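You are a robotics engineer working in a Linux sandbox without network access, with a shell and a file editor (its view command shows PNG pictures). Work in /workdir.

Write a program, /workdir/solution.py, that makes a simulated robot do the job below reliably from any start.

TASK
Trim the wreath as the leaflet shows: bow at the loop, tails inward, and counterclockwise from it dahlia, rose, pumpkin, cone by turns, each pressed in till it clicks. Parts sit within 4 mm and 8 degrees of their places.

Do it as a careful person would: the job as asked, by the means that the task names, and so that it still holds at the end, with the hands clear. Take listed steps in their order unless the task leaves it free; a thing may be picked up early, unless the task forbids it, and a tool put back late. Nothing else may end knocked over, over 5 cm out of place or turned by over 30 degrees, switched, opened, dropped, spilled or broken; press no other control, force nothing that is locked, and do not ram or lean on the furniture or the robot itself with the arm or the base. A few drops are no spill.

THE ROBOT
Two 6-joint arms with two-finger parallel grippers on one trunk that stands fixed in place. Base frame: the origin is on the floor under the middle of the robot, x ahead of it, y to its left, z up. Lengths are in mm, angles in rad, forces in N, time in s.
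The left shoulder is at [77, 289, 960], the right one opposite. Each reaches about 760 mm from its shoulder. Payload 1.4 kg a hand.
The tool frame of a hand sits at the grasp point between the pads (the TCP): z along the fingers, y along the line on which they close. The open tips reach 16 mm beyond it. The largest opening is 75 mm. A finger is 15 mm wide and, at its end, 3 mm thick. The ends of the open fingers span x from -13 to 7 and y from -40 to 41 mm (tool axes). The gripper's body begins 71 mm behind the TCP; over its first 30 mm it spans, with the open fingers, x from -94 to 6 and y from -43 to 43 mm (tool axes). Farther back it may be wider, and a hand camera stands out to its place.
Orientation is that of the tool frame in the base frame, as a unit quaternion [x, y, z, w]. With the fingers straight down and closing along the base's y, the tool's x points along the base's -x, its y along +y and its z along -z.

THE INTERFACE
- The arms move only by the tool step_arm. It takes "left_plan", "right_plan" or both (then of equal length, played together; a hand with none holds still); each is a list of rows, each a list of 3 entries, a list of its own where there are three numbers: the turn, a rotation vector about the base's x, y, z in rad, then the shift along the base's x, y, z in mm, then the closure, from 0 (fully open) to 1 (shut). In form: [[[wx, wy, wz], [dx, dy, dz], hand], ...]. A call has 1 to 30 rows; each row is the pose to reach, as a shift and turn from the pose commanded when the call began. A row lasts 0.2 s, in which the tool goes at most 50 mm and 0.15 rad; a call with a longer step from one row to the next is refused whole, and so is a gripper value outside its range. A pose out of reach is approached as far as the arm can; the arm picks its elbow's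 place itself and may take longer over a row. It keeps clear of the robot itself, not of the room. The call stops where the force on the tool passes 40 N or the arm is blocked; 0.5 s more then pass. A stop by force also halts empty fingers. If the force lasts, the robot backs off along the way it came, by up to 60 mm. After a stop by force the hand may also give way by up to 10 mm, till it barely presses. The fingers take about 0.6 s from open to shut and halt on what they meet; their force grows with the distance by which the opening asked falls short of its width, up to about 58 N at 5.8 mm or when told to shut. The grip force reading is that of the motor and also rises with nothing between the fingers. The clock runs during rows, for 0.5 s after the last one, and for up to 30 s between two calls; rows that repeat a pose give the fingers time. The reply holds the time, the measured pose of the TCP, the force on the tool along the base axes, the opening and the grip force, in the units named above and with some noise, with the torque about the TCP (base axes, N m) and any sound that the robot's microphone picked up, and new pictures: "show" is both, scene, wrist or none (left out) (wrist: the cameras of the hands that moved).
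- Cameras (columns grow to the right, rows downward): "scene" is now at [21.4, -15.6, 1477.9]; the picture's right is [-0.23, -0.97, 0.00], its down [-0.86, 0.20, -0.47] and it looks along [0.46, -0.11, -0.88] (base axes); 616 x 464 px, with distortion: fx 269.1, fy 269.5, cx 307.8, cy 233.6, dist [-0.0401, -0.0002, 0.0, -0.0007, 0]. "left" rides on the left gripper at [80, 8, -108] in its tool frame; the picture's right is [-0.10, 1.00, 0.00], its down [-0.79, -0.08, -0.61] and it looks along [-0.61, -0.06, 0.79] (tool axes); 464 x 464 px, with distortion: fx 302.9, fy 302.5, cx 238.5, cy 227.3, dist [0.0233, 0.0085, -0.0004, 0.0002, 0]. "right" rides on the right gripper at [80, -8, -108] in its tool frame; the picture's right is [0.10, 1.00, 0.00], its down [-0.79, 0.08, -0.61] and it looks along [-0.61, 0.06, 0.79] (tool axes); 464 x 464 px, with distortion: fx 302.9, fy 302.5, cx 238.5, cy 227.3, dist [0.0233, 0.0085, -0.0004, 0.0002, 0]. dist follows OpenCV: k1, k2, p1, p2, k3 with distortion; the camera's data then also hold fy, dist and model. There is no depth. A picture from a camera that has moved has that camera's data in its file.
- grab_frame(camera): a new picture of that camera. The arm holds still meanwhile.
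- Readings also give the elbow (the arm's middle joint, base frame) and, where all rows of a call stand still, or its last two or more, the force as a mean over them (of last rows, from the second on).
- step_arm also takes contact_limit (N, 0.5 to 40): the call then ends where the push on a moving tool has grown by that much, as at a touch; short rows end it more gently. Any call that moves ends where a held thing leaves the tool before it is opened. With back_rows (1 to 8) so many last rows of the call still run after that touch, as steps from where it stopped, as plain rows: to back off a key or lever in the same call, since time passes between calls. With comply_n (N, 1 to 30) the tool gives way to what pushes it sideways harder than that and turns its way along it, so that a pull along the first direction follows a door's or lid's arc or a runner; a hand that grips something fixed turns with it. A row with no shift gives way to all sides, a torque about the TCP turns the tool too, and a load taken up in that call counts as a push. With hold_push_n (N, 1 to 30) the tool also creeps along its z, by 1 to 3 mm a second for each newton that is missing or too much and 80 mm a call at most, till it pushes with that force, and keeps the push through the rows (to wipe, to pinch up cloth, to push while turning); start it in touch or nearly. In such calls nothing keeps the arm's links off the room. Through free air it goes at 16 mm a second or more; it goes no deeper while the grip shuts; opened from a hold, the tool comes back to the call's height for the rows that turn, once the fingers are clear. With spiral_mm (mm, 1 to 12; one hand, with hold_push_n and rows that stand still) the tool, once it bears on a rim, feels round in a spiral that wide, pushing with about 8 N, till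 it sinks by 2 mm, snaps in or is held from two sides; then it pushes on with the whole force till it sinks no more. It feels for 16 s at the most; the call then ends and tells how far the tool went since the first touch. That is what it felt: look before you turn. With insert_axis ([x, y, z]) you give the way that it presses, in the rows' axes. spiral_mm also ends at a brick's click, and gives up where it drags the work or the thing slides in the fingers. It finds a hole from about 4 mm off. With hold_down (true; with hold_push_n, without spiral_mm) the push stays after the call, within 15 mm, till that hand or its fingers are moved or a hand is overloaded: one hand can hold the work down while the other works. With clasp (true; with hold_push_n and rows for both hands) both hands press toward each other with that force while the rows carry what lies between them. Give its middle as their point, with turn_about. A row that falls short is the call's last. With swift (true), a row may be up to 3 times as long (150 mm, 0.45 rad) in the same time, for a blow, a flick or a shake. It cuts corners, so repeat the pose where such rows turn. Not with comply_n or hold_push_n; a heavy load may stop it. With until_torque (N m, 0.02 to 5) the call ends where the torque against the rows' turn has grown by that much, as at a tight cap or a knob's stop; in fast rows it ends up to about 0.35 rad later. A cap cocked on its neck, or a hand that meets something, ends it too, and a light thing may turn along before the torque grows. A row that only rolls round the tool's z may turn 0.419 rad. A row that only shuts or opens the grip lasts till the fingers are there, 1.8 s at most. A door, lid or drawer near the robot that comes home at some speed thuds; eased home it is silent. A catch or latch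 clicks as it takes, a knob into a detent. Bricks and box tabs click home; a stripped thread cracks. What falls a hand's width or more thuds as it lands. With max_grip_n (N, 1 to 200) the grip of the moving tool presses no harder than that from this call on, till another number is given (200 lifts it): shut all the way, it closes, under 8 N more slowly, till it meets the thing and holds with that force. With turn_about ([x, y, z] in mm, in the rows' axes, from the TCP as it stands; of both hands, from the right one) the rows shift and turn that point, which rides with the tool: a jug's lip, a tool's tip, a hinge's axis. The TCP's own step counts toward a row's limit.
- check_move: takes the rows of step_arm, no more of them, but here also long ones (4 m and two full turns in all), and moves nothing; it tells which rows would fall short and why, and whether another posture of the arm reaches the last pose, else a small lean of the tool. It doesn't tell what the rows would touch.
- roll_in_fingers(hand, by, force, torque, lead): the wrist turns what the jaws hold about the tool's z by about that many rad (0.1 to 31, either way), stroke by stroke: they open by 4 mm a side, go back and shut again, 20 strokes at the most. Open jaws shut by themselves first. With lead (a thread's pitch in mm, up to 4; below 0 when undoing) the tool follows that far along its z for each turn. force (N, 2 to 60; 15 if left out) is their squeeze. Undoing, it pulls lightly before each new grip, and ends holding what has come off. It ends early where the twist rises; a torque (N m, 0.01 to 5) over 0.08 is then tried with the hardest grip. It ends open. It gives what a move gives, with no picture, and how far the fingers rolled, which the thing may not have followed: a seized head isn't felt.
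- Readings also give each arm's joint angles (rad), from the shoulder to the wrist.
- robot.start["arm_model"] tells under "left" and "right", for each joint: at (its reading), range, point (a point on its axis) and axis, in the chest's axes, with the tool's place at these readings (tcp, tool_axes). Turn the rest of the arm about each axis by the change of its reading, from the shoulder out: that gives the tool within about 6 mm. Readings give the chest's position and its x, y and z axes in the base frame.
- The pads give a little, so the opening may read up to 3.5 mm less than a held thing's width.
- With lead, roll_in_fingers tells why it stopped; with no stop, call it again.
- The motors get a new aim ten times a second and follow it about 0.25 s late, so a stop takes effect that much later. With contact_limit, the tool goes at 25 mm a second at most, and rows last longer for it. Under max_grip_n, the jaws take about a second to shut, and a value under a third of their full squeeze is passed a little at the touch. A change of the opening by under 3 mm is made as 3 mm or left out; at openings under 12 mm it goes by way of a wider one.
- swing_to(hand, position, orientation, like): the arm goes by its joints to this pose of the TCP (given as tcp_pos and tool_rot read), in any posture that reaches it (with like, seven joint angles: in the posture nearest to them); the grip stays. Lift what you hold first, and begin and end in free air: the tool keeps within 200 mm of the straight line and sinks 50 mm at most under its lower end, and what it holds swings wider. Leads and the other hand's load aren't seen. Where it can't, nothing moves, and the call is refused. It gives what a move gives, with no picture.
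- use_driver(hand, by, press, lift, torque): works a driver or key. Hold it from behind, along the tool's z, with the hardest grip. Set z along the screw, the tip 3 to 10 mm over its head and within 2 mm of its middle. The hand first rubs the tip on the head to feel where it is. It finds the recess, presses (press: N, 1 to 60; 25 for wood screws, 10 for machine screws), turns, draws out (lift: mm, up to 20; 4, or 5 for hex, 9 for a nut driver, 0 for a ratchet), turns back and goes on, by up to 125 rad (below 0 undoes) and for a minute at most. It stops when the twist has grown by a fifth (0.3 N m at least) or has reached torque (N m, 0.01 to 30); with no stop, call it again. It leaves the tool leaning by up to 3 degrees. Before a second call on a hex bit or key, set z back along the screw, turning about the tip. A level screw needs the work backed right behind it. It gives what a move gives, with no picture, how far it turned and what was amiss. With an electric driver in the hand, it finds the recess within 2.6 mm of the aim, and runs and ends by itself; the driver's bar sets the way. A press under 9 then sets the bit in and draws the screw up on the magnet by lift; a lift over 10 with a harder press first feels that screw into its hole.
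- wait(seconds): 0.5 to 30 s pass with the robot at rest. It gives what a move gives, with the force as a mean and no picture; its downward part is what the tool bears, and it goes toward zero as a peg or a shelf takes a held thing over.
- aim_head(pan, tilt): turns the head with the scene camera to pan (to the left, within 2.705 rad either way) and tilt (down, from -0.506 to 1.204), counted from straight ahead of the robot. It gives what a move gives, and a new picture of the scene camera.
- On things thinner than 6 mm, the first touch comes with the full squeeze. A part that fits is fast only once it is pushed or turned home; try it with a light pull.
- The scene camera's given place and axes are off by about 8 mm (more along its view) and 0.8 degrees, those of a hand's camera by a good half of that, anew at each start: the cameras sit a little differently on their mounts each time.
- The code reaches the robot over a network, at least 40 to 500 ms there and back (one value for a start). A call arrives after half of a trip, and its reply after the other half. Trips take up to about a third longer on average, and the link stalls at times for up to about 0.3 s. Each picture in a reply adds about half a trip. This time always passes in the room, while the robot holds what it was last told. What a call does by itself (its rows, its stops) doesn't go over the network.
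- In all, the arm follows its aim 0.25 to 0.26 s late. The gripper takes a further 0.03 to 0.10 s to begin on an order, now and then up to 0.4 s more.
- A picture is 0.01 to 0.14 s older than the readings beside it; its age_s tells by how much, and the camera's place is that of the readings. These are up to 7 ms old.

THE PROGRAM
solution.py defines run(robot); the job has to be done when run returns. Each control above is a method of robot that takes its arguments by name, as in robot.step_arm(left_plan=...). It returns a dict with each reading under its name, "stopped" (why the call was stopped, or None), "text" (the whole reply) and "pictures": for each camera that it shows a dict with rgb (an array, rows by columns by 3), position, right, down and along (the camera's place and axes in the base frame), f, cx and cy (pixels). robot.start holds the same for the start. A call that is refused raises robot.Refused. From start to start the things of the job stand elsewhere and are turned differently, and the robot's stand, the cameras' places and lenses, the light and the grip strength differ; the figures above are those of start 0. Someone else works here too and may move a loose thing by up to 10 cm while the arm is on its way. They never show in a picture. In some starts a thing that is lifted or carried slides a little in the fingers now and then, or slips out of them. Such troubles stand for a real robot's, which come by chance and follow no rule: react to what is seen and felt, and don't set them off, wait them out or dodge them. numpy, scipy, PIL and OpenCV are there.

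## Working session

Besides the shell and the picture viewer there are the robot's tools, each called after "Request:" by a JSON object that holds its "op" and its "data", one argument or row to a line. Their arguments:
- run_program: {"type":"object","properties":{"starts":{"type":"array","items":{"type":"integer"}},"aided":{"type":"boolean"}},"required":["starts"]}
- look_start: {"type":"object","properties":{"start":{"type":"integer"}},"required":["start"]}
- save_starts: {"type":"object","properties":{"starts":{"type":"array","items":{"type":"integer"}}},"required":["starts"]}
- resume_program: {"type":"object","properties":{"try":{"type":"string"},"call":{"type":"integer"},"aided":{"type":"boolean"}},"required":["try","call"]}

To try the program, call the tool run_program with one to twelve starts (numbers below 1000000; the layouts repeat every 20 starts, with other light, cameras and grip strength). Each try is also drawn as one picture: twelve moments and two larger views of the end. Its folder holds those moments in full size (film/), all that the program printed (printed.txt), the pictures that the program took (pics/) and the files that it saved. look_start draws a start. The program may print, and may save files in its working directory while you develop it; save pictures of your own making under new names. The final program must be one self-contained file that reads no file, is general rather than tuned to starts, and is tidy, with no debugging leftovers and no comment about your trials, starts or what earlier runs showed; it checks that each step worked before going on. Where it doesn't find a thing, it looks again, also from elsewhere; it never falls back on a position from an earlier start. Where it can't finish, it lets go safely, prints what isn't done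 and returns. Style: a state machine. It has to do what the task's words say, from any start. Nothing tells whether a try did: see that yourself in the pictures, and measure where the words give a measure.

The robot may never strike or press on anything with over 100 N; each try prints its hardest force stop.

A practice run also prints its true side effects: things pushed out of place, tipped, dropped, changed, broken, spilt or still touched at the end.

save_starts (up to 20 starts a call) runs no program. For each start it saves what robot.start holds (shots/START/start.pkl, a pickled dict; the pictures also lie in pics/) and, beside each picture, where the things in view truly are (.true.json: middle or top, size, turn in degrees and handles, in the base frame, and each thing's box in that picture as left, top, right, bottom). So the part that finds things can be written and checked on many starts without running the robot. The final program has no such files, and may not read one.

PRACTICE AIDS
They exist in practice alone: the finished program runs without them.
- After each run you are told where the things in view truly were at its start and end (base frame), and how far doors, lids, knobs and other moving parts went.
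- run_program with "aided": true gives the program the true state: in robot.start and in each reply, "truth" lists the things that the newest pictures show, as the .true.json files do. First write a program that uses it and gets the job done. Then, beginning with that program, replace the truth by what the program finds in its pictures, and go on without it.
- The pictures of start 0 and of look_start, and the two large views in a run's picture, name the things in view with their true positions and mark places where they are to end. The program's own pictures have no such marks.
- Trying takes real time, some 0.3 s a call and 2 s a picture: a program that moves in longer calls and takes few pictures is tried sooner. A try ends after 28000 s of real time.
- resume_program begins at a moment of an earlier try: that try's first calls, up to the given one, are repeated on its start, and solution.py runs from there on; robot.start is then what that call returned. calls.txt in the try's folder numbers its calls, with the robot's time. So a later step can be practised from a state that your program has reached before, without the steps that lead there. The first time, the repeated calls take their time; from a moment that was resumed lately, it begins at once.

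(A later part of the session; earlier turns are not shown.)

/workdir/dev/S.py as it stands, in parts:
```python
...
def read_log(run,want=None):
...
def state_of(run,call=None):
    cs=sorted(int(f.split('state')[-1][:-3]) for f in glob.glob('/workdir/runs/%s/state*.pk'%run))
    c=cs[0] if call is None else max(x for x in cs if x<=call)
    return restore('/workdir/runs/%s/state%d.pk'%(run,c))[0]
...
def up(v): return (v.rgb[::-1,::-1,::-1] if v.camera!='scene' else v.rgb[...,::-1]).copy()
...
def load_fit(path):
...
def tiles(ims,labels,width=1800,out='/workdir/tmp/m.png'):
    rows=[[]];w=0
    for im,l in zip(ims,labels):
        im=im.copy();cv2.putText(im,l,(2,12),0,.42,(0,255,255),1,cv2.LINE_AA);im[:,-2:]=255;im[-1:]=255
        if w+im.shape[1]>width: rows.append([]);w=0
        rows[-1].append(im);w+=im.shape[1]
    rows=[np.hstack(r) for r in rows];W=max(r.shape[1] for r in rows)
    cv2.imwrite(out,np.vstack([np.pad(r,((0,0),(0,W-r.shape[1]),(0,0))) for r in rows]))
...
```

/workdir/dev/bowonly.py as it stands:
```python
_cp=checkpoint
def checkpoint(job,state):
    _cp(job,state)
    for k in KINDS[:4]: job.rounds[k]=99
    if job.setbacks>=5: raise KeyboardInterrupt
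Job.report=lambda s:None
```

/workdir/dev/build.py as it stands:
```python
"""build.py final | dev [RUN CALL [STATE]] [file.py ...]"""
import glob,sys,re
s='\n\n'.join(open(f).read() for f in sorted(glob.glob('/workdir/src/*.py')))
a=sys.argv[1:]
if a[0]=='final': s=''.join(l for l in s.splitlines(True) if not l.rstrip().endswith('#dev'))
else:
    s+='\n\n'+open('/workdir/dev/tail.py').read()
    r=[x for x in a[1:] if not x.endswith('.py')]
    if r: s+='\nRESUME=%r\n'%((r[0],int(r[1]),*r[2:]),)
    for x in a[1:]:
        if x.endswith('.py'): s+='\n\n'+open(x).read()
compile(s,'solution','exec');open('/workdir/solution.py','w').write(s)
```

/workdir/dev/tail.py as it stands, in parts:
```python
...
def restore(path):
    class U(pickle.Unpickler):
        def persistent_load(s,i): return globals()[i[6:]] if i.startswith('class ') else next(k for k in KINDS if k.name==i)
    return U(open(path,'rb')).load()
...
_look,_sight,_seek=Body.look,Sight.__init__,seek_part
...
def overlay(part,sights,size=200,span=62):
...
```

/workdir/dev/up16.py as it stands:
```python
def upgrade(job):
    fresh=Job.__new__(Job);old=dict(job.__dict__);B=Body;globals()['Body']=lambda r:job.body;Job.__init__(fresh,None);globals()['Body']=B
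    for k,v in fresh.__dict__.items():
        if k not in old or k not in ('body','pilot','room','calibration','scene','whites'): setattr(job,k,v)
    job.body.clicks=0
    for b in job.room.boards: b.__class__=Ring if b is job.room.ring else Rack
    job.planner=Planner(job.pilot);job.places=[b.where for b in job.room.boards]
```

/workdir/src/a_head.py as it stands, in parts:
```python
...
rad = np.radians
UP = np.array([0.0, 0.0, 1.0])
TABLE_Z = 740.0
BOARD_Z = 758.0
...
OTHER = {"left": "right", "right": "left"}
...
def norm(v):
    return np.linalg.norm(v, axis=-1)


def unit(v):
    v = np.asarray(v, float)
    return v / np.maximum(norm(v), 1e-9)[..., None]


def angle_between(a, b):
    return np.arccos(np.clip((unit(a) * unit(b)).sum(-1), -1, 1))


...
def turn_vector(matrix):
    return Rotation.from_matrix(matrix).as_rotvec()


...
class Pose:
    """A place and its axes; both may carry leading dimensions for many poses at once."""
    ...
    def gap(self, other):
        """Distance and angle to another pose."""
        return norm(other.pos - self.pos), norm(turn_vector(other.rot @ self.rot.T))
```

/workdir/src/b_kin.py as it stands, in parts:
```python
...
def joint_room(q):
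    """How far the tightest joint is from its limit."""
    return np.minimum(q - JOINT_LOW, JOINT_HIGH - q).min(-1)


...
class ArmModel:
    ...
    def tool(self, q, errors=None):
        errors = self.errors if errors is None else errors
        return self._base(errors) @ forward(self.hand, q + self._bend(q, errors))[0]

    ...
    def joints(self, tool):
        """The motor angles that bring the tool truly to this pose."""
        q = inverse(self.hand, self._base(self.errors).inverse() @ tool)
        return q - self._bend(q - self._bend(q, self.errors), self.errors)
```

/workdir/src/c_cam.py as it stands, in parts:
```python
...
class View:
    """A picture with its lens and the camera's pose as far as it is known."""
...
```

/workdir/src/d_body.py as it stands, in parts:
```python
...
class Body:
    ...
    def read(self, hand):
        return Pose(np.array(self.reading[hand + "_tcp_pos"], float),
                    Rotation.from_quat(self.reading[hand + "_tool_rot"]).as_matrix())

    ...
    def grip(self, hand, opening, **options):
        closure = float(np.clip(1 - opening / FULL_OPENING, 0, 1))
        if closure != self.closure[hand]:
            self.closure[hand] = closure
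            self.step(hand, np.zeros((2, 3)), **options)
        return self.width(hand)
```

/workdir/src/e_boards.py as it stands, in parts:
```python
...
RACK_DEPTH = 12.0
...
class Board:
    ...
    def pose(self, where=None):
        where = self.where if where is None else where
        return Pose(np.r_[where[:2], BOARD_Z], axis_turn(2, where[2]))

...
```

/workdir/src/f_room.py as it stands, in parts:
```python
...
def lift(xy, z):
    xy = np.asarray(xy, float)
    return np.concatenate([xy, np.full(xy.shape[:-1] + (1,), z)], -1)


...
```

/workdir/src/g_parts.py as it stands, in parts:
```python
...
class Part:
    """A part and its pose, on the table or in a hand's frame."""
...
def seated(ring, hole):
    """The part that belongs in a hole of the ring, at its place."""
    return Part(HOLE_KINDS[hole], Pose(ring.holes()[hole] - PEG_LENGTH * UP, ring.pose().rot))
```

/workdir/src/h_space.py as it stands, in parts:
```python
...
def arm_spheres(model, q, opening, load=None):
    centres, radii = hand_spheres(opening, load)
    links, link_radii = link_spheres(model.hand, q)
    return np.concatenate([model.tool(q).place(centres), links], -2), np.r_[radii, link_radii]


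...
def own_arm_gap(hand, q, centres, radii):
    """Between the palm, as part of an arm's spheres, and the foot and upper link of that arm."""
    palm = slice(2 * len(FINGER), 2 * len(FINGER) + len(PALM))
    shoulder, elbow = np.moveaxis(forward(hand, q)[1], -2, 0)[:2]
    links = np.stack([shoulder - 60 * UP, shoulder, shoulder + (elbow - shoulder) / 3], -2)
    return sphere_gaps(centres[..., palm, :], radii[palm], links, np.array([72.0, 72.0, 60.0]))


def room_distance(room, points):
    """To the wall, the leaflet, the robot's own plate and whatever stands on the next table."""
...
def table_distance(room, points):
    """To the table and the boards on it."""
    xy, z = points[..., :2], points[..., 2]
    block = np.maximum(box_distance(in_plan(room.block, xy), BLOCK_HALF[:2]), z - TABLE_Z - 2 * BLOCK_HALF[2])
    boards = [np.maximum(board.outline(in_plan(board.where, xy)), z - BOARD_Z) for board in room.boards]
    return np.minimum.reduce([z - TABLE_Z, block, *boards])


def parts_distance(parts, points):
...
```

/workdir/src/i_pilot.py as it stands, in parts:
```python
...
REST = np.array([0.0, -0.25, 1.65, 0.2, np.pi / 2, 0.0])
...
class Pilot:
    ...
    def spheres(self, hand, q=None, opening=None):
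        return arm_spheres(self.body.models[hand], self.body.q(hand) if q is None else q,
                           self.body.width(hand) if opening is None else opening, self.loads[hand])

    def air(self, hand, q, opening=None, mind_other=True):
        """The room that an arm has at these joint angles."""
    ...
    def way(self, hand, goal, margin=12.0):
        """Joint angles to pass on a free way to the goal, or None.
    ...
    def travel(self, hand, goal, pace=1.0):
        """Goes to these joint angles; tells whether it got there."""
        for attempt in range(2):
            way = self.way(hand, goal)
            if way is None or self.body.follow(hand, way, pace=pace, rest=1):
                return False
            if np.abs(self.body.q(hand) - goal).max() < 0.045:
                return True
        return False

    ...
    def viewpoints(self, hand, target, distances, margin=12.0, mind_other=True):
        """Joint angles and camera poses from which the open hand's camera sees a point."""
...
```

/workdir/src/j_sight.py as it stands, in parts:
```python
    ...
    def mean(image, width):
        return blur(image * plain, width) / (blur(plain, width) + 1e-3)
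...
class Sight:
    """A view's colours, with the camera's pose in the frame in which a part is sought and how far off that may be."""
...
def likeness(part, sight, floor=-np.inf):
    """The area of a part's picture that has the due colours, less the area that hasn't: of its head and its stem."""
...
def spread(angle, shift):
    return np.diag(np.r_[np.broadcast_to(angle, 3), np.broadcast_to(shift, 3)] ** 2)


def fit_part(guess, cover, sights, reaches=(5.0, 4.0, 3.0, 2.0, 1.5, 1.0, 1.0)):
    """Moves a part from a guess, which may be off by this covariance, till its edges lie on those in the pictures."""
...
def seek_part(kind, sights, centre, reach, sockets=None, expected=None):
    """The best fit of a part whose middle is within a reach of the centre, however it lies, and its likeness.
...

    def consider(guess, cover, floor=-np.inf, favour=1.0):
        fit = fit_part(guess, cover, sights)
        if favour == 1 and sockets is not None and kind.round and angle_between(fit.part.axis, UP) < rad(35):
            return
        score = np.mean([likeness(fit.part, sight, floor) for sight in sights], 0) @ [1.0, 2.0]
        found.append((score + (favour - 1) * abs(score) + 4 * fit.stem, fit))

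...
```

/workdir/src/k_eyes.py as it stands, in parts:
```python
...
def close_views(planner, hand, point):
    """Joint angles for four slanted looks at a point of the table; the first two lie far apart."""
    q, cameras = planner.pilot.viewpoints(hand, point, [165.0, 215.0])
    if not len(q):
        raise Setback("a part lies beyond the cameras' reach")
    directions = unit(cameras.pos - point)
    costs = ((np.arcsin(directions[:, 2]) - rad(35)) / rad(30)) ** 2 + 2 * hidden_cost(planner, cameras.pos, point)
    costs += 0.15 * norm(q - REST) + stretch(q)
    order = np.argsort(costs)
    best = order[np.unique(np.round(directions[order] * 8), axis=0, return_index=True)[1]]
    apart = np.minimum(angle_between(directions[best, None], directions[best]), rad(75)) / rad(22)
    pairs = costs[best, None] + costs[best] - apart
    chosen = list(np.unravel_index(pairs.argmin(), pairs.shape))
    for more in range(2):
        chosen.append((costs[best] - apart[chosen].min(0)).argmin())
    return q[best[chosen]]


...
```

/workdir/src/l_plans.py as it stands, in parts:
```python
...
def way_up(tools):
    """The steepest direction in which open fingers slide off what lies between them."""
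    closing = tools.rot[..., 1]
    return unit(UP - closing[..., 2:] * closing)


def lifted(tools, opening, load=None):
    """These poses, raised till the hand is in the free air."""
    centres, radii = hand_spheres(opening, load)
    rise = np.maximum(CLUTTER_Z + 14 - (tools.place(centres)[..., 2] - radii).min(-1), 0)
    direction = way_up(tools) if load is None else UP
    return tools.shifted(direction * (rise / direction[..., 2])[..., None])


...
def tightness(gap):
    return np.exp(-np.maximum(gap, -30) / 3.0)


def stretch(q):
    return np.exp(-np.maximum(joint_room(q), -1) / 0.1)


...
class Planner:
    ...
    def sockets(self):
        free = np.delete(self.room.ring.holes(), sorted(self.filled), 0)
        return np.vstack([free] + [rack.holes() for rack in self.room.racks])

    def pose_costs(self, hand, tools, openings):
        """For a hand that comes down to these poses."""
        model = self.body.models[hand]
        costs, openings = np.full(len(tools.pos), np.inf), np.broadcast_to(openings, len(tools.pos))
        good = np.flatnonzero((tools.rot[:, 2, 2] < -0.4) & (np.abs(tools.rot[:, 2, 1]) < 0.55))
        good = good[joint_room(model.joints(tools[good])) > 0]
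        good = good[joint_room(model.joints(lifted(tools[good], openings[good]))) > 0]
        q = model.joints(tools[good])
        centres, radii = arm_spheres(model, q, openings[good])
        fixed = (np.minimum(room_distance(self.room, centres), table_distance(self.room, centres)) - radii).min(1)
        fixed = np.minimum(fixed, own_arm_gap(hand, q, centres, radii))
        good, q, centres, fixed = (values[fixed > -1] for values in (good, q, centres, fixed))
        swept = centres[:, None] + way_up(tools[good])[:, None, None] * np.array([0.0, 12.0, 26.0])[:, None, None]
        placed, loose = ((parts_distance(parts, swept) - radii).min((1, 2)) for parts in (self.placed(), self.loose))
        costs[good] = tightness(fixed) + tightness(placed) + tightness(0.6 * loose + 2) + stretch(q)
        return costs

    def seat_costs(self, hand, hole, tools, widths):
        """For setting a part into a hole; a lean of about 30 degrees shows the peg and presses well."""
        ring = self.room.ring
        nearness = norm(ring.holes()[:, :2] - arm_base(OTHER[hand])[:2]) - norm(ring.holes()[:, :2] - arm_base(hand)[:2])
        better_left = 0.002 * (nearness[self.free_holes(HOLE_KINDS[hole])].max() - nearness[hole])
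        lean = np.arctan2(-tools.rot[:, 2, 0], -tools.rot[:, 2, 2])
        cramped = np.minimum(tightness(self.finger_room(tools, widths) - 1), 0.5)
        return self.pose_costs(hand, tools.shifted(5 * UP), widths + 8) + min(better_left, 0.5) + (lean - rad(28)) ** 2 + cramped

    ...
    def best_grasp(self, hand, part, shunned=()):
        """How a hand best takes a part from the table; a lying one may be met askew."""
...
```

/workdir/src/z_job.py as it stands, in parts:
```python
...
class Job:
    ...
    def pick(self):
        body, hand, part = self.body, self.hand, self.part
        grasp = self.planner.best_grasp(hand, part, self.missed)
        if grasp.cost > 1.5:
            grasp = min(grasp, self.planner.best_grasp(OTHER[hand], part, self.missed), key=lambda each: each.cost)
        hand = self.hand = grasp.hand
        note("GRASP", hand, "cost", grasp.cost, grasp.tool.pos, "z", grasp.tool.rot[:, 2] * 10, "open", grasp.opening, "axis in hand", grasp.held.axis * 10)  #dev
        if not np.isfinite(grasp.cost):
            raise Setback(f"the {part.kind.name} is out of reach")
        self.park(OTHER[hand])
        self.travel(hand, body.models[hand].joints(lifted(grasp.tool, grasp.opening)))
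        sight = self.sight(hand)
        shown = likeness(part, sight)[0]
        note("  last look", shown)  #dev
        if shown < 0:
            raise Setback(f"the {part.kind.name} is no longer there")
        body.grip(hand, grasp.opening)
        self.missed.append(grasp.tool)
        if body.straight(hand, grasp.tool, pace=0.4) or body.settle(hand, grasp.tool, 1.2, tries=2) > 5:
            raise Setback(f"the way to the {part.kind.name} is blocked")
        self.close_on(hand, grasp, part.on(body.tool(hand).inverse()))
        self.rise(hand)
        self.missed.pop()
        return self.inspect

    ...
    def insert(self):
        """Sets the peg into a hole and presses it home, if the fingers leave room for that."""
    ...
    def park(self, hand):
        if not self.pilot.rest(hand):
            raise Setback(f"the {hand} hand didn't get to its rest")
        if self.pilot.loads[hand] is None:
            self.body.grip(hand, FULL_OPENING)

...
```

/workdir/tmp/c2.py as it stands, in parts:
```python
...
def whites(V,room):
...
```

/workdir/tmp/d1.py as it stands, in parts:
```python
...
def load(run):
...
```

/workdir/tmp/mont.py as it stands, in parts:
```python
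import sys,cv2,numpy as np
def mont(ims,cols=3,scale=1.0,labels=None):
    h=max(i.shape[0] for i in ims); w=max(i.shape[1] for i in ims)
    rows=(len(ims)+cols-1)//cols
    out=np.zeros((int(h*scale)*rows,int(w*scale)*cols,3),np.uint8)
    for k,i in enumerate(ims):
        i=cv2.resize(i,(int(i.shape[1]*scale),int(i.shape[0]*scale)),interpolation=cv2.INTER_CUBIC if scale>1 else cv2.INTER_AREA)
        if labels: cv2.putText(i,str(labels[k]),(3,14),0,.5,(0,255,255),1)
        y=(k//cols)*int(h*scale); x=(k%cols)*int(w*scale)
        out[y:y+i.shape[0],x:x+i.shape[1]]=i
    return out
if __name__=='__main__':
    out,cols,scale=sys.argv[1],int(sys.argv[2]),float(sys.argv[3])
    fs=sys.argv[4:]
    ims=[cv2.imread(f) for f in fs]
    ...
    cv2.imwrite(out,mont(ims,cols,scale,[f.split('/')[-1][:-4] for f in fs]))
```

View /workdir/tmp/m.png

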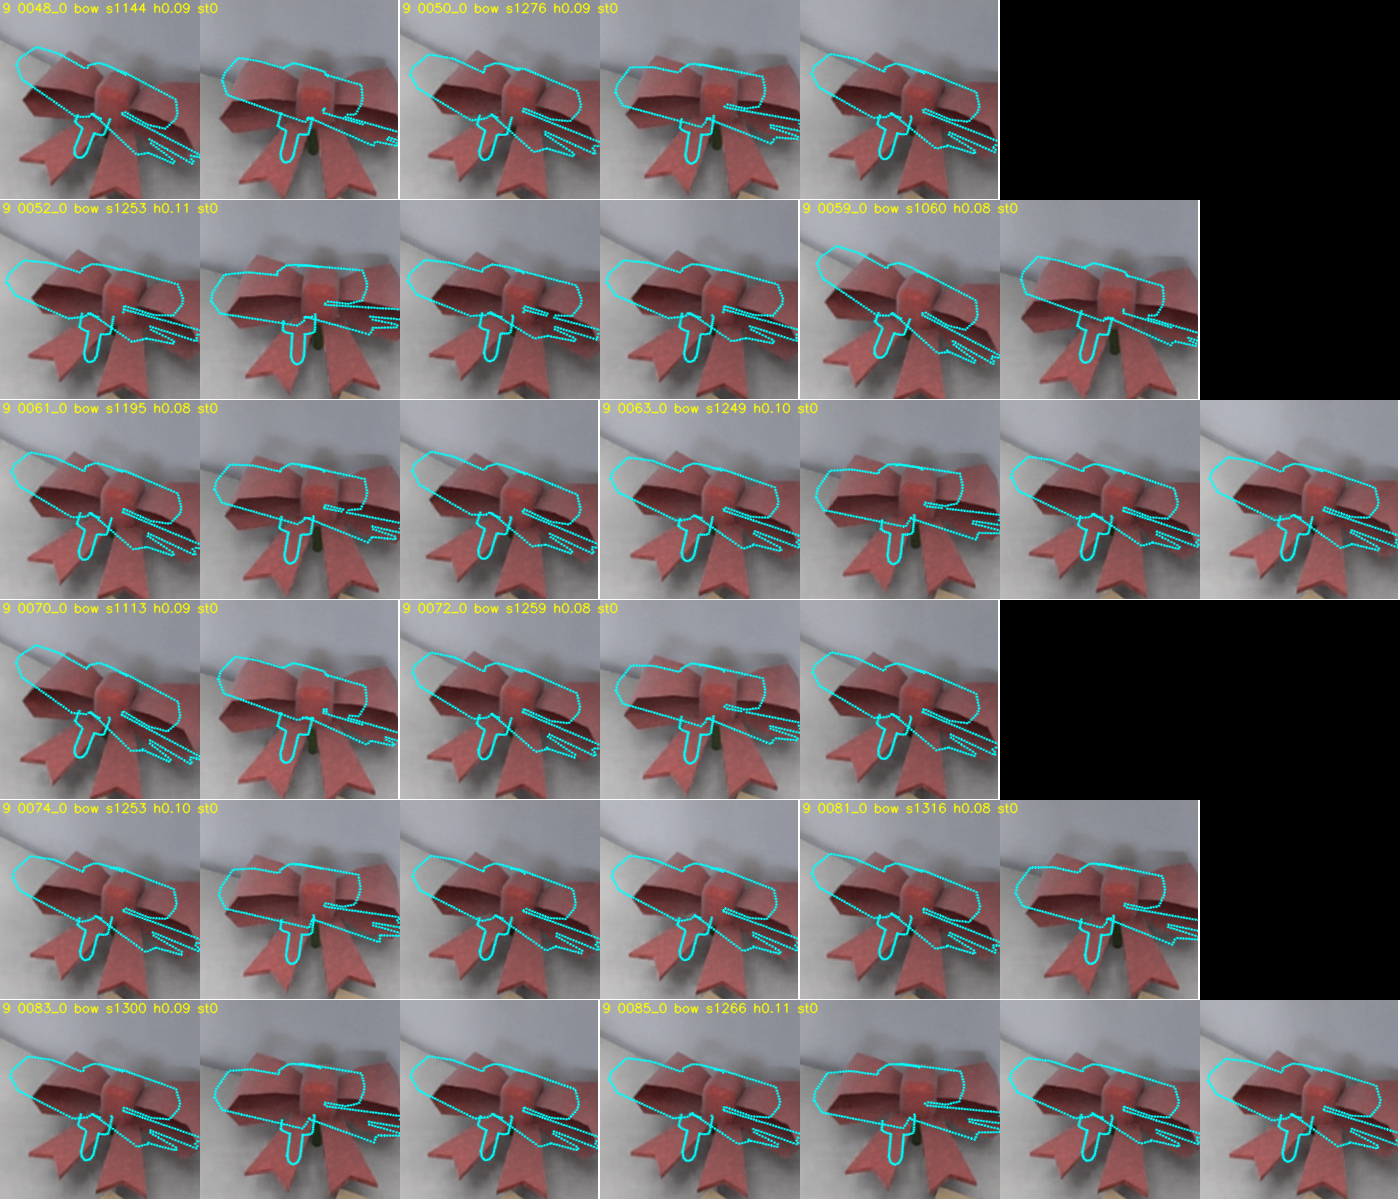

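```bash
cd /workdir && cat > tmp/b9.py <<'E'
import sys;sys.path.insert(0,'/workdir/dev')
from S import *
kind,sights,a,k,fit,score,truth=load_fit('/workdir/runs/019_start9/fits/0052_0.pk')
print(a[:2],[s.camera.pos for s in sights])
ims=[];lab=[]
for s in sights: ims.append(np.hstack([up(s.view),cv2.cvtColor((255*s.maps['red'][::-1,::-1]).astype(np.uint8),8)]));lab.append('')
import json
for t in json.load(open('/workdir/shots/9/pics/000_scene.true.json')) if 0 else []: print(t)
for c in (a[0],a[0]+[15,0,0],a[0]+[15,-15,0],a[0]+[0,-15,0]):
    f,sc=_seek(kind,sights,c,*a[1:]);print(c,f.part.middle,f.part.pose.rot[:,0],f.part.axis,sc,f.head,f.stem)
    ims.append(overlay(f.part,sights));lab.append('')
tiles(ims,lab,1900)
E
python3 tmp/b9.py; ls shots/9 shots/9/pics; grep -il bow shots/9/pics/*.true.json
```

```text
(array([ 591.16, -498.81,  774.  ]), [24.0, 24.0, 21.0]) [array([ 487.86, -354.74,  890.31]), array([ 538.15, -333.73,  889.64]), array([ 490.74, -352.05,  885.22]), array([ 488.07, -355.22,  889.2 ])]
shots/9:
pics
start.pkl

shots/9/pics:
000_left.json
000_left.png
000_left.true.json
000_right.json
000_right.png
000_right.true.json
000_scene.json
000_scene.png
000_scene.true.json
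shots/9/pics/000_left.true.json
shots/9/pics/000_right.true.json
shots/9/pics/000_scene.true.jsonTraceback (most recent call last):
  File "/workdir/tmp/b9.py", line 10, in <module>
    f,sc=_seek(kind,sights,c,*a[1:]);print(c,f.part.middle,f.part.pose.rot[:,0],f.part.axis,sc,f.head,f.stem)
         ^^^^^
NameError: name '_seek' is not defined
```

View /workdir/tmp/m.png

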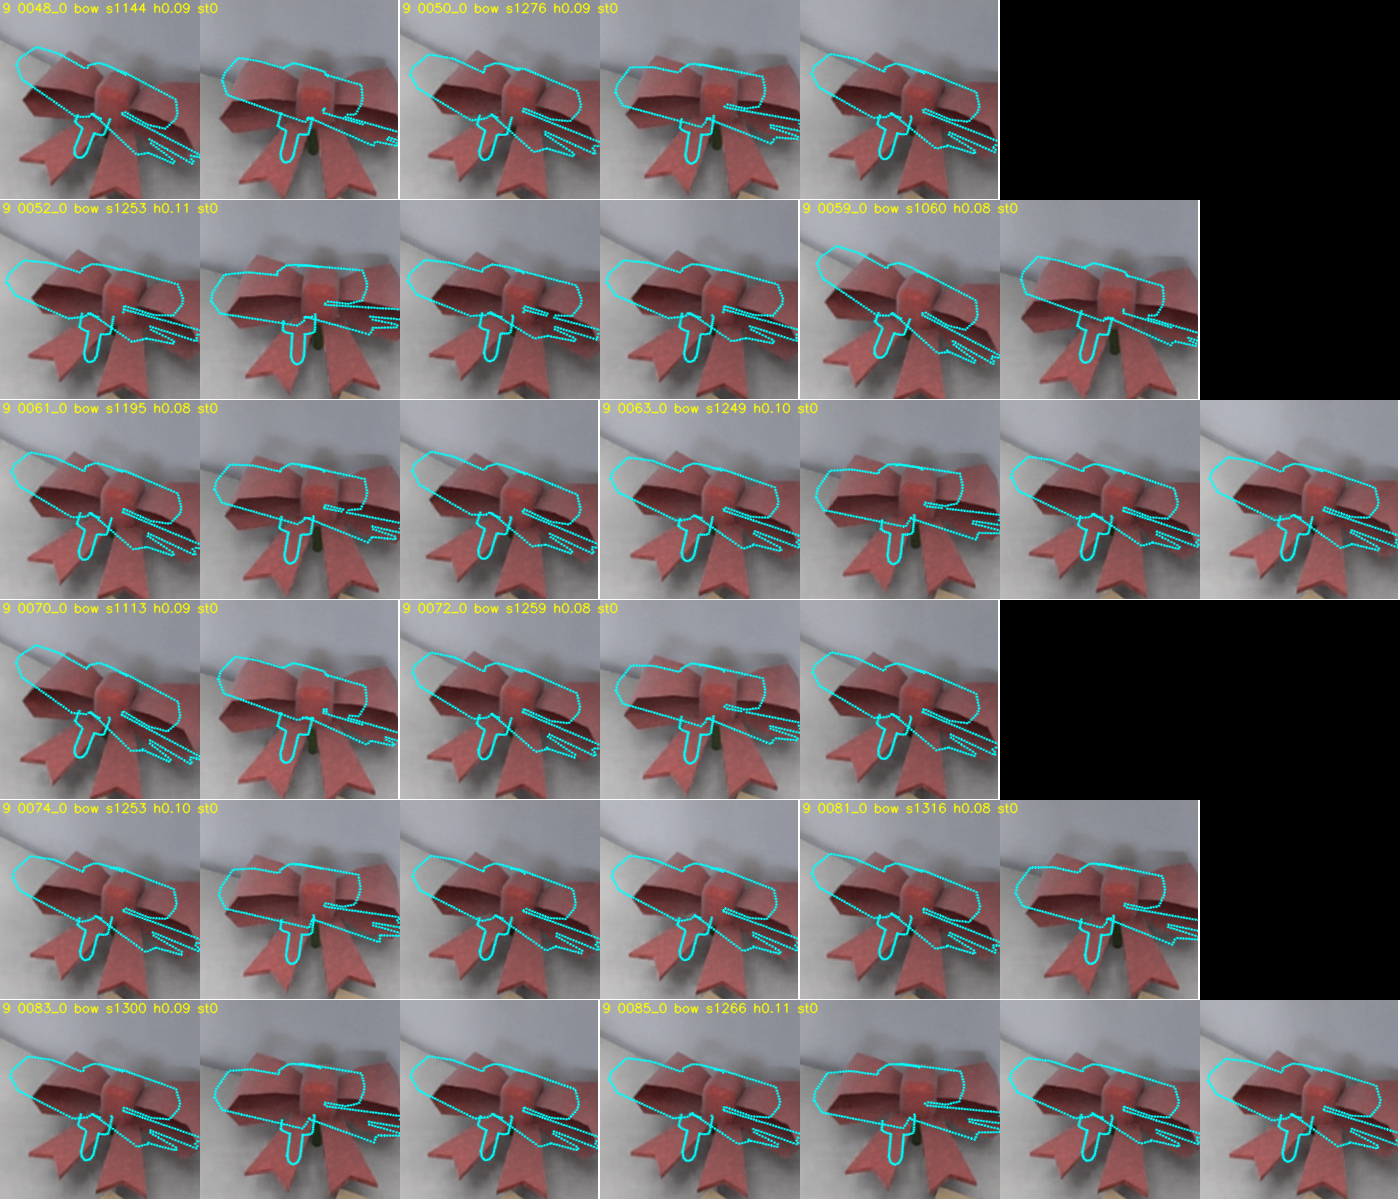

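```bash
cd /workdir && sed -i 's/_seek(/seek_part(/' tmp/b9.py && python3 tmp/b9.py; python3 -c "
import json
for t in json.load(open('shots/9/pics/000_scene.true.json')):
    if 'bow' in str(t): print(t)
" | cut -c1-600
```

```text
(array([ 591.16, -498.81,  774.  ]), [24.0, 24.0, 21.0]) [array([ 487.86, -354.74,  890.31]), array([ 538.15, -333.73,  889.64]), array([ 490.74, -352.05,  885.22]), array([ 488.07, -355.22,  889.2 ])]
[ 591.16 -498.81  774.  ] [ 599.78 -495.81  776.56] [ 0.98 -0.08 -0.2 ] [ 0.16 -0.41  0.9 ] 1253.2141762679717 0.10606145793439697 0.0
[ 606.16 -498.81  774.  ] [ 599.78 -495.81  776.56] [ 0.98 -0.08 -0.2 ] [ 0.16 -0.41  0.9 ] 1253.2141762679717 0.10606145793439697 0.0
[ 606.16 -513.81  774.  ] [ 593.   -505.18  770.4 ] [ 0.28 -0.96  0.05] [0.   0.05 1.  ] 4194.658066872027 0.590063156466083 5.37843945283855
[ 591.16 -513.81  774.  ] [ 599.78 -495.81  776.56] [ 0.98 -0.08 -0.2 ] [ 0.16 -0.41  0.9 ] 1253.214176267966 0.10606145793439696 0.0
```

```bash
cd /workdir && cat > tmp/b9.py <<'E'
import sys;sys.path.insert(0,'/workdir/dev')
from S import *
job=state_of('019_start9',44);r=job.room;print(r.wall,r.front,r.block,r.leaflet,r.ring.where,[k.where for k in r.racks])
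p=job.part.middle;print(p)
q,c=job.pilot.viewpoints('right',p,[165.,215.])
d=unit(c.pos-p);print(len(q));print(np.c_[np.degrees(np.arcsin(d[:,2])),np.degrees(np.arctan2(d[:,1],d[:,0])),stretch(q),norm(c.pos-p)][::max(1,len(q)//30)])
q,c=job.pilot.viewpoints('right',p,[270.])
d=unit(c.pos-p);print(len(q));print(np.c_[np.degrees(np.arcsin(d[:,2])),np.degrees(np.arctan2(d[:,1],d[:,0])),stretch(q),norm(c.pos-p)][::max(1,len(q)//30)])
cv2.imwrite('/workdir/tmp/m.png',cv2.resize(up(job.scene),None,fx=2,fy=2))
E
python3 tmp/b9.py
```

```text
-542.0 196.0 [ 542. -440.    0.] [ 782. -108.    0.] [497.6  -17.96  -0.04] [array([506.31, 245.96,  -0.  ]), array([ 504.79, -304.21,   -0.  ])]
[ 591.16 -498.81  766.  ]
2
[[ 35.08 107.51   0.   215.  ]
 [ 35.08 125.51   0.   215.  ]]
75
[[  59.03  164.93    0.59  270.  ]
 [  45.9   127.66    0.28  270.  ]
 [  44.58   90.81    0.14  270.  ]
 [  43.24  139.49    0.01  270.  ]
 [  45.07  107.83    0.12  270.  ]
 [  45.89   96.93    0.02  270.  ]
 [  42.34  124.19    0.24  270.  ]
 [  35.08  107.51    0.01  270.  ]
 [  27.48  115.45    0.    270.  ]
 [  26.06   98.87    0.03  270.  ]
 [  51.22  164.06    0.01  270.  ]
 [  43.6   127.24    0.01  270.  ]
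 [  48.71   90.42    0.08  270.  ]
 [  53.04  170.95    0.    270.  ]
 [  43.24  157.49    0.    270.  ]
 [  36.53  142.56    0.    270.  ]
 [  33.62  126.75    0.    270.  ]
 [  49.44  104.81    0.04  270.  ]
 [  42.34  142.19    0.    270.  ]
 [  35.08  125.51    0.    270.  ]
 [  39.88  107.74    0.05  270.  ]
 [  25.09  125.31    0.    270.  ]
 [  66.58 -178.22    0.01  270.  ]
 [  56.77  157.76    0.24  270.  ]
 [  44.58  126.81    0.    270.  ]
 [  55.58   89.85    0.4   270.  ]
 [  51.7   163.98    0.    270.  ]
 [  47.09  154.52    0.    270.  ]
 [  33.62  144.75    0.    270.  ]
 [  49.34  164.72    0.    270.  ]
 [  37.31  152.62    0.    270.  ]
 [  35.98  134.13    0.    270.  ]
 [  46.17  119.69    0.16  270.  ]
 [  25.09  143.31    0.    270.  ]
 [  51.7  -178.02    0.    270.  ]
 [  48.72  117.28    0.01  270.  ]
 [  37.31  170.62    0.    270.  ]
 [  25.09  161.31    0.    270.  ]]
```

View /workdir/tmp/m.png

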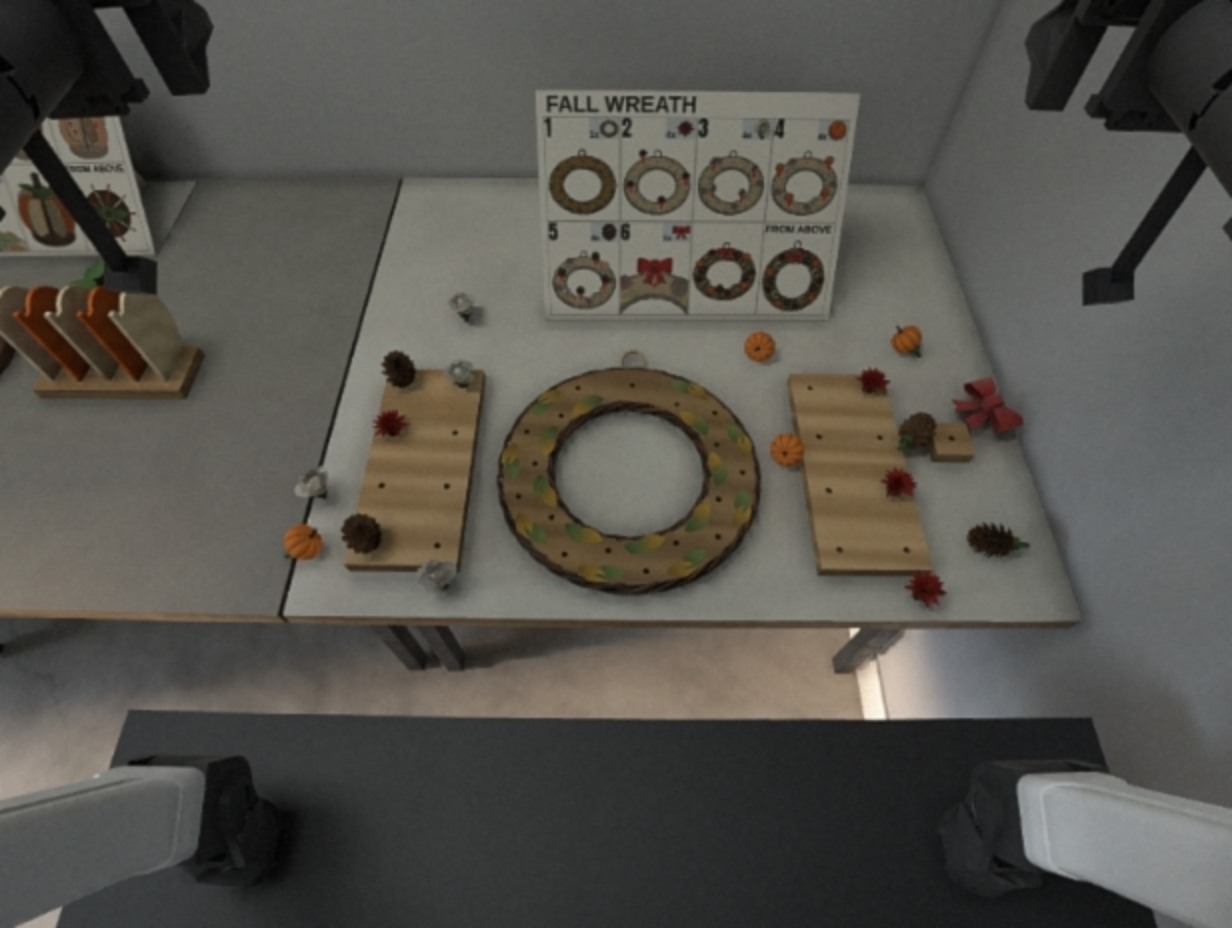

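```bash
cd /workdir && python3 - <<'E'
import re
p='src/j_sight.py';s=open(p).read()
old=s[s.index("    def consider(guess, cover"):]
new='''    def worth(part, floor=-np.inf):
        return np.mean([likeness(part, sight, floor) for sight in sights], 0) @ [1.0, 2.0]

    def consider(guess, cover, floor=-np.inf, favour=1.0):
        fit = fit_part(guess, cover, sights)
        if favour == 1 and sockets is not None and kind.round and angle_between(fit.part.axis, UP) < rad(35):
            return
        score = worth(fit.part, floor)
        found.append((score + (favour - 1) * abs(score) + 4 * fit.stem, fit))

    if expected is not None:
        consider(expected, spread(0.15, 4.0), favour=1.05)
    if sockets is not None and kind.round:
        nearest = sockets[norm(sockets - places[0]).argmin()]
        if norm((nearest - places[0])[:2]) < 10:
            consider(Part(kind, Pose(nearest - RACK_DEPTH * UP, rots[0])), spread(0.004, [1.5, 1.5, 0.5]), BOARD_Z, 1.2)
        else:
            consider(Part(kind, Pose(lift(places[0, :2], TABLE_Z), rots[0])), spread(0.004, [6.0, 6.0, 0.7]), favour=1.15)
    guesses = []
    for attempt in range(4 if kind.round else 40):
        i = best.argmax()
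        guesses.append(Part(kind, Pose(places[i] - kind.waist * rots[i, :, 2], rots[i])))
        alike = angle_between(rots[..., 2], rots[i, :, 2]) < 0.4
        best[alike & (kind.round | (angle_between(rots[..., 0], rots[i, :, 0]) < 0.4))] = -np.inf
    for guess in guesses[:2] + sorted(guesses[2:], key=worth)[-4:]:
        consider(guess, spread(0.25, 6.0))
    score, fit = max(found, key=lambda pair: pair[0])
    return fit, score
'''
open(p,'w').write(s.replace(old,new))
p='src/k_eyes.py';s=open(p).read()
s=s.replace("point, [165.0, 215.0])","point, [165.0, 215.0, 275.0])").replace("costs += 0.15 * norm(q - REST) + stretch(q)\n    order","costs += 0.15 * norm(q - REST) + stretch(q) + (norm(cameras.pos - point) / 250) ** 4\n    order")
open(p,'w').write(s)
E
cat > tmp/refit.py <<'E'
"refit.py GLOB [kind]: refit saved fits with the present code, list the differences"
import sys;sys.path.insert(0,'/workdir/dev')
from S import *
ims=[];lab=[];n=0;T=0
for f in sorted(glob.glob('/workdir/runs/%s/fits/*.pk'%sys.argv[1])):
    if len(sys.argv)>2 and restore(f)[0].name!=sys.argv[2]: continue
    kind,sights,a,k,fit,score,truth=load_fit(f);t=time.time();g,sc=seek_part(kind,sights,*a,**k);T+=time.time()-t;n+=1
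    d=norm(g.part.pose.pos-fit.part.pose.pos);an=np.degrees(angle_between(g.part.axis,fit.part.axis) if kind.round else g.part.pose.gap(fit.part.pose)[1])
    if d>1.5 or an>3:
        print(f[14:],kind.name,'d %.1f a %.0f'%(d,an),'score %.0f -> %.0f'%(score,sc),'head %.2f -> %.2f stem %.0f -> %.0f'%(fit.head,g.head,fit.stem,g.stem))
        ims.append(overlay(g.part,sights));lab.append(f[18:-3].replace('fits/',''))
print(n,'fits',T/n,'s each')
if ims: tiles(ims[:24],lab,1600)
E
python3 tmp/refit.py '019*' bow
```

```text
019_start9/fits/0048_0.pk bow d 25.9 a 75 score 1144 -> 4294 head 0.09 -> 0.50 stem 0 -> 9
019_start9/fits/0050_0.pk bow d 28.2 a 73 score 1276 -> 4197 head 0.09 -> 0.60 stem 0 -> 5
019_start9/fits/0052_0.pk bow d 26.3 a 72 score 1253 -> 4197 head 0.11 -> 0.59 stem 0 -> 5
019_start9/fits/0059_0.pk bow d 26.6 a 74 score 1060 -> 4329 head 0.08 -> 0.62 stem 0 -> 6
019_start9/fits/0061_0.pk bow d 26.8 a 72 score 1195 -> 4240 head 0.08 -> 0.60 stem 0 -> 7
019_start9/fits/0063_0.pk bow d 29.8 a 76 score 1249 -> 4205 head 0.10 -> 0.61 stem 0 -> 7
019_start9/fits/0070_0.pk bow d 25.4 a 71 score 1113 -> 4298 head 0.09 -> 0.64 stem 0 -> 5
019_start9/fits/0072_0.pk bow d 27.5 a 73 score 1259 -> 4237 head 0.08 -> 0.61 stem 0 -> 4
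019_start9/fits/0074_0.pk bow d 30.3 a 77 score 1253 -> 4221 head 0.10 -> 0.61 stem 0 -> 4
019_start9/fits/0081_0.pk bow d 27.6 a 74 score 1316 -> 4243 head 0.08 -> 0.59 stem 0 -> 6
019_start9/fits/0083_0.pk bow d 28.6 a 74 score 1300 -> 4185 head 0.09 -> 0.59 stem 0 -> 6
019_start9/fits/0085_0.pk bow d 30.4 a 75 score 1266 -> 4190 head 0.11 -> 0.60 stem 0 -> 6
41 fits 4.239886475772392 s each
```

```bash
cd /workdir && cat > tmp/b3.py <<'E'
import sys;sys.path.insert(0,'/workdir/dev')
from S import *
job=state_of('019_start3',48);r=job.room;print(r.wall,r.front,r.block,r.leaflet,r.ring.where)
P=job.pilot;print(job.part.middle,job.part.pose.rot)
g=job.planner.best_grasp('right',job.part);print(g.cost,g.tool.pos,g.tool.rot,g.opening)
for op in (g.opening,75):
    t=lifted(g.tool,g.opening);q=job.body.models['right'].joints(t);print(t.pos,q,joint_room(q),P.air('right',q,op))
    c,rr=P.spheres('right',q,op);d=room_distance(r,c)-rr;print(d.min(),d.argmin(),c[d.argmin()],own_arm_gap('right',q,c,rr))
t0=time.time();print(P.way('right',q),time.time()-t0)
E
python3 tmp/b3.py
```

```text
-486.0 194.0 [ 438. -384.    0.] [710.    34.     0.17] [414.33  24.18  -0.  ]
[ 373.   -413.17  770.15] [[ 0.41 -0.9  -0.17]
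 [ 0.81  0.44 -0.38]
 [ 0.42  0.02  0.91]]
2.291082384236402 [ 336.25 -396.26  775.46] [[-0.4   0.6   0.69]
 [ 0.72  0.68 -0.17]
 [-0.57  0.42 -0.71]] 57.0
[ 309.23 -426.57  862.91] [-0.72 -0.26  2.74 -0.07  1.25  0.28] 0.2129694928362702 -25.670461669886095
-25.670461669886095 78 [ 277.04 -499.67  930.39] 24.302950140922533
[ 309.23 -426.57  862.91] [-0.72 -0.26  2.74 -0.07  1.25  0.28] 0.2129694928362702 -31.763512041176398
-31.763512041176398 78 [ 271.61 -505.76  926.6 ] 24.302950140922533
[array([-0.72, -0.26,  2.74, -0.07,  1.25,  0.28])] 0.007450580596923828
```

```bash
cd /workdir && sed -n '/== pick #48/,/== choose/p' runs/019_start3/dev.txt | head -20; cat runs/019_start3/printed.txt | head -30
```

```text
== pick #48 t 101.90 cpu 22 mb 214 07:27:44
GRASP right cost 2.29 [ 336.3 -396.3  775.5] z [ 6.9 -1.7 -7.1] open 57.00 axis in hand [-7.2  0.2 -6.9]
   #49 r  8 [-47.4 -68.    3.1] -> [ 321.5 -398.3  872.8] F [ 5.  10.3  2.3] w 74.0 0.1 t 108.8 
   #50 r  3 [-14.2 -32.4 -10. ] -> [ 320.9 -401.5  872.1] F [ 2.7 29.9 12.7] w 72.4 0.1 t 110.2 
SETBACK the right hand didn't get through 
== recover #50 t 110.20 cpu 22 mb 214 07:27:51
   #51 wait {'seconds': 0.5}
== choose #51 t 111.50 cpu 22 mb 214 07:27:52
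Setback: the right hand didn't get through.
Setback: the right hand didn't get through.
Setback: the right hand didn't get through.
Setback: the right hand didn't get through.
Setback: the right hand didn't get through.
dev stop
```

```bash
cd /workdir && python3 - <<'E'
p='src/l_plans.py';s=open(p).read()
old=s[s.index("    def pose_costs("):s.index("    def seat_costs(")]
new='''    def pose_costs(self, hand, tools, openings):
        """For a hand that comes down to these poses out of the free air."""
        model = self.body.models[hand]
        costs, openings = np.zeros(len(tools.pos)), np.broadcast_to(openings, len(tools.pos))
        good = np.flatnonzero((tools.rot[:, 2, 2] < -0.4) & (np.abs(tools.rot[:, 2, 1]) < 0.55))
        good = good[joint_room(model.joints(tools[good])) > 0]
        for above in (True, False):
            q = model.joints(lifted(tools[good], openings[good]) if above else tools[good])
            centres, radii = arm_spheres(model, q, openings[good])
            fixed = np.minimum(room_distance(self.room, centres), np.inf if above else table_distance(self.room, centres))
            fixed = np.minimum((fixed - radii).min(1), own_arm_gap(hand, q, centres, radii))
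            costs[good] = np.maximum(costs[good], tightness(fixed) + stretch(q))
            good, centres = (values[(fixed > -1) & (joint_room(q) > 0)] for values in (good, centres))
        swept = centres[:, None] + way_up(tools[good])[:, None, None] * np.array([0.0, 12.0, 26.0])[:, None, None]
        placed, loose = ((parts_distance(parts, swept) - radii).min((1, 2)) for parts in (self.placed(), self.loose))
        costs[good] += tightness(placed) + tightness(0.6 * loose + 2)
        return np.where(np.isin(np.arange(len(costs)), good), costs, np.inf)

'''
open(p,'w').write(s.replace(old,new))
p='src/i_pilot.py';s=open(p).read()
s=s.replace('''        for attempt in range(2):
            way = self.way(hand, goal)
''','''        for attempt in range(2):
            way = self.way(hand, goal) if self.air(hand, goal, mind_other=False) > -3 else None
''')
open(p,'w').write(s)
p='src/z_job.py';s=open(p).read()
s=s.replace('''        self.park(OTHER[hand])
        self.travel(hand, body.models[hand].joints(lifted(grasp.tool, grasp.opening)))
''','''        self.missed.append(grasp.tool)
        self.park(OTHER[hand])
        body.grip(hand, grasp.opening)
        self.travel(hand, body.models[hand].joints(lifted(grasp.tool, grasp.opening)))
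''').replace('''        body.grip(hand, grasp.opening)
        self.missed.append(grasp.tool)
        if body.straight''','''        if body.straight''')
open(p,'w').write(s)
E
python3 tmp/b3.py; ls runs/019_start1 runs/019_start1/film
```

```text
-486.0 194.0 [ 438. -384.    0.] [710.    34.     0.17] [414.33  24.18  -0.  ]
[ 373.   -413.17  770.15] [[ 0.41 -0.9  -0.17]
 [ 0.81  0.44 -0.38]
 [ 0.42  0.02  0.91]]
3.7516841372238185 [ 337.59 -395.45  776.16] [[-0.08  0.86  0.5 ]
 [ 0.89  0.28 -0.34]
 [-0.44  0.42 -0.79]] 57.0
[ 299.05 -408.18  863.57] [-0.53 -0.38  2.74  0.11  1.62  0.81] 0.2057908712403882 4.352201973787601
4.352201973787601 78 [ 241.86 -469.65  925.9 ] 61.028867220748594
[ 299.05 -408.18  863.57] [-0.53 -0.38  2.74  0.11  1.62  0.81] 0.2057908712403882 1.7915950840603614
1.7915950840603614 78 [ 234.1  -472.21  922.11] 61.028867220748594
[array([-0.53, -0.38,  2.74,  0.11,  1.62,  0.81])] 0.013808012008666992
runs/019_start1:
calls.txt
dev.txt
film
film.png
fits
log.pk
pics
printed.txt
solution.py
state118.pk
state45.pk
state46.pk
state54.pk
state61.pk
state65.pk
state74.pk
state80.pk
state92.pk
state98.pk

runs/019_start1/film:
00_0s.png
01_19s.png
02_36s.png
03_58s.png
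04_74s.png
05_95s.png
06_123s.png
07_146s.png
08_177s.png
09_213s.png
10_250s.png
11_264s.png
```

```bash
cd /workdir && cat > tmp/byaw.py <<'E'
"byaw.py RUN...: bow's pose at its hole in the last scene picture"
import sys;sys.path.insert(0,'/workdir/dev')
from S import *
ims=[];lab=[]
for run in sys.argv[1:]:
    job=state_of(run,99999);L=read_log(run,[]);i=max(i for i,l in enumerate(L) if l[1].get('camera')=='scene')
    v=View('scene',read_log(run,[i])[i][2]['pictures']['scene']);v.pose=job.scene.pose
    s=Sight(v,job.whites['scene']);p=seated(job.room.ring,0)
    f=fit_part(p,spread([.01,.01,.2],[3,3,1]),[s]);print(run,np.degrees(turn_vector(f.part.pose.rot@p.pose.rot.T)),f.part.middle-p.middle,f.head)
    ims.append(overlay(p,[s],400,110));lab.append(run)
tiles(ims,lab,1600)
E
python3 tmp/byaw.py 019_start1 019_start7 019_start19
```

```text
019_start1 [ 0.03  0.03 -0.46] [-1.9  -2.68 -0.24] 0.41418552077530846
019_start7 [-0.01  0.01  0.14] [ 1.3  -0.19  0.08] 0.28087064226011915
019_start19 [-0.15 -0.02  0.12] [-0.83 -1.02 -0.14] 0.5879371784818485
```

View /workdir/tmp/m.png

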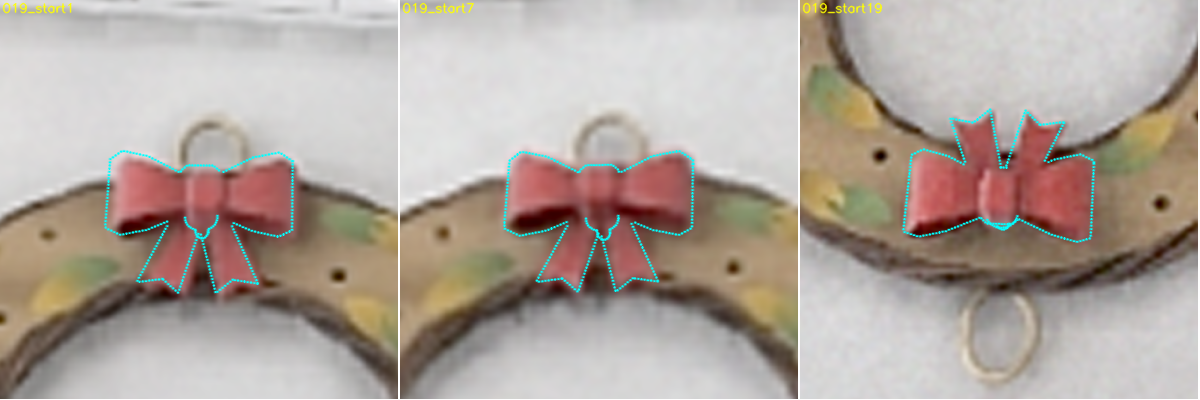

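```bash
cd /workdir && python3 dev/build.py dev dev/bowonly.py
```

```text
(no output)
```

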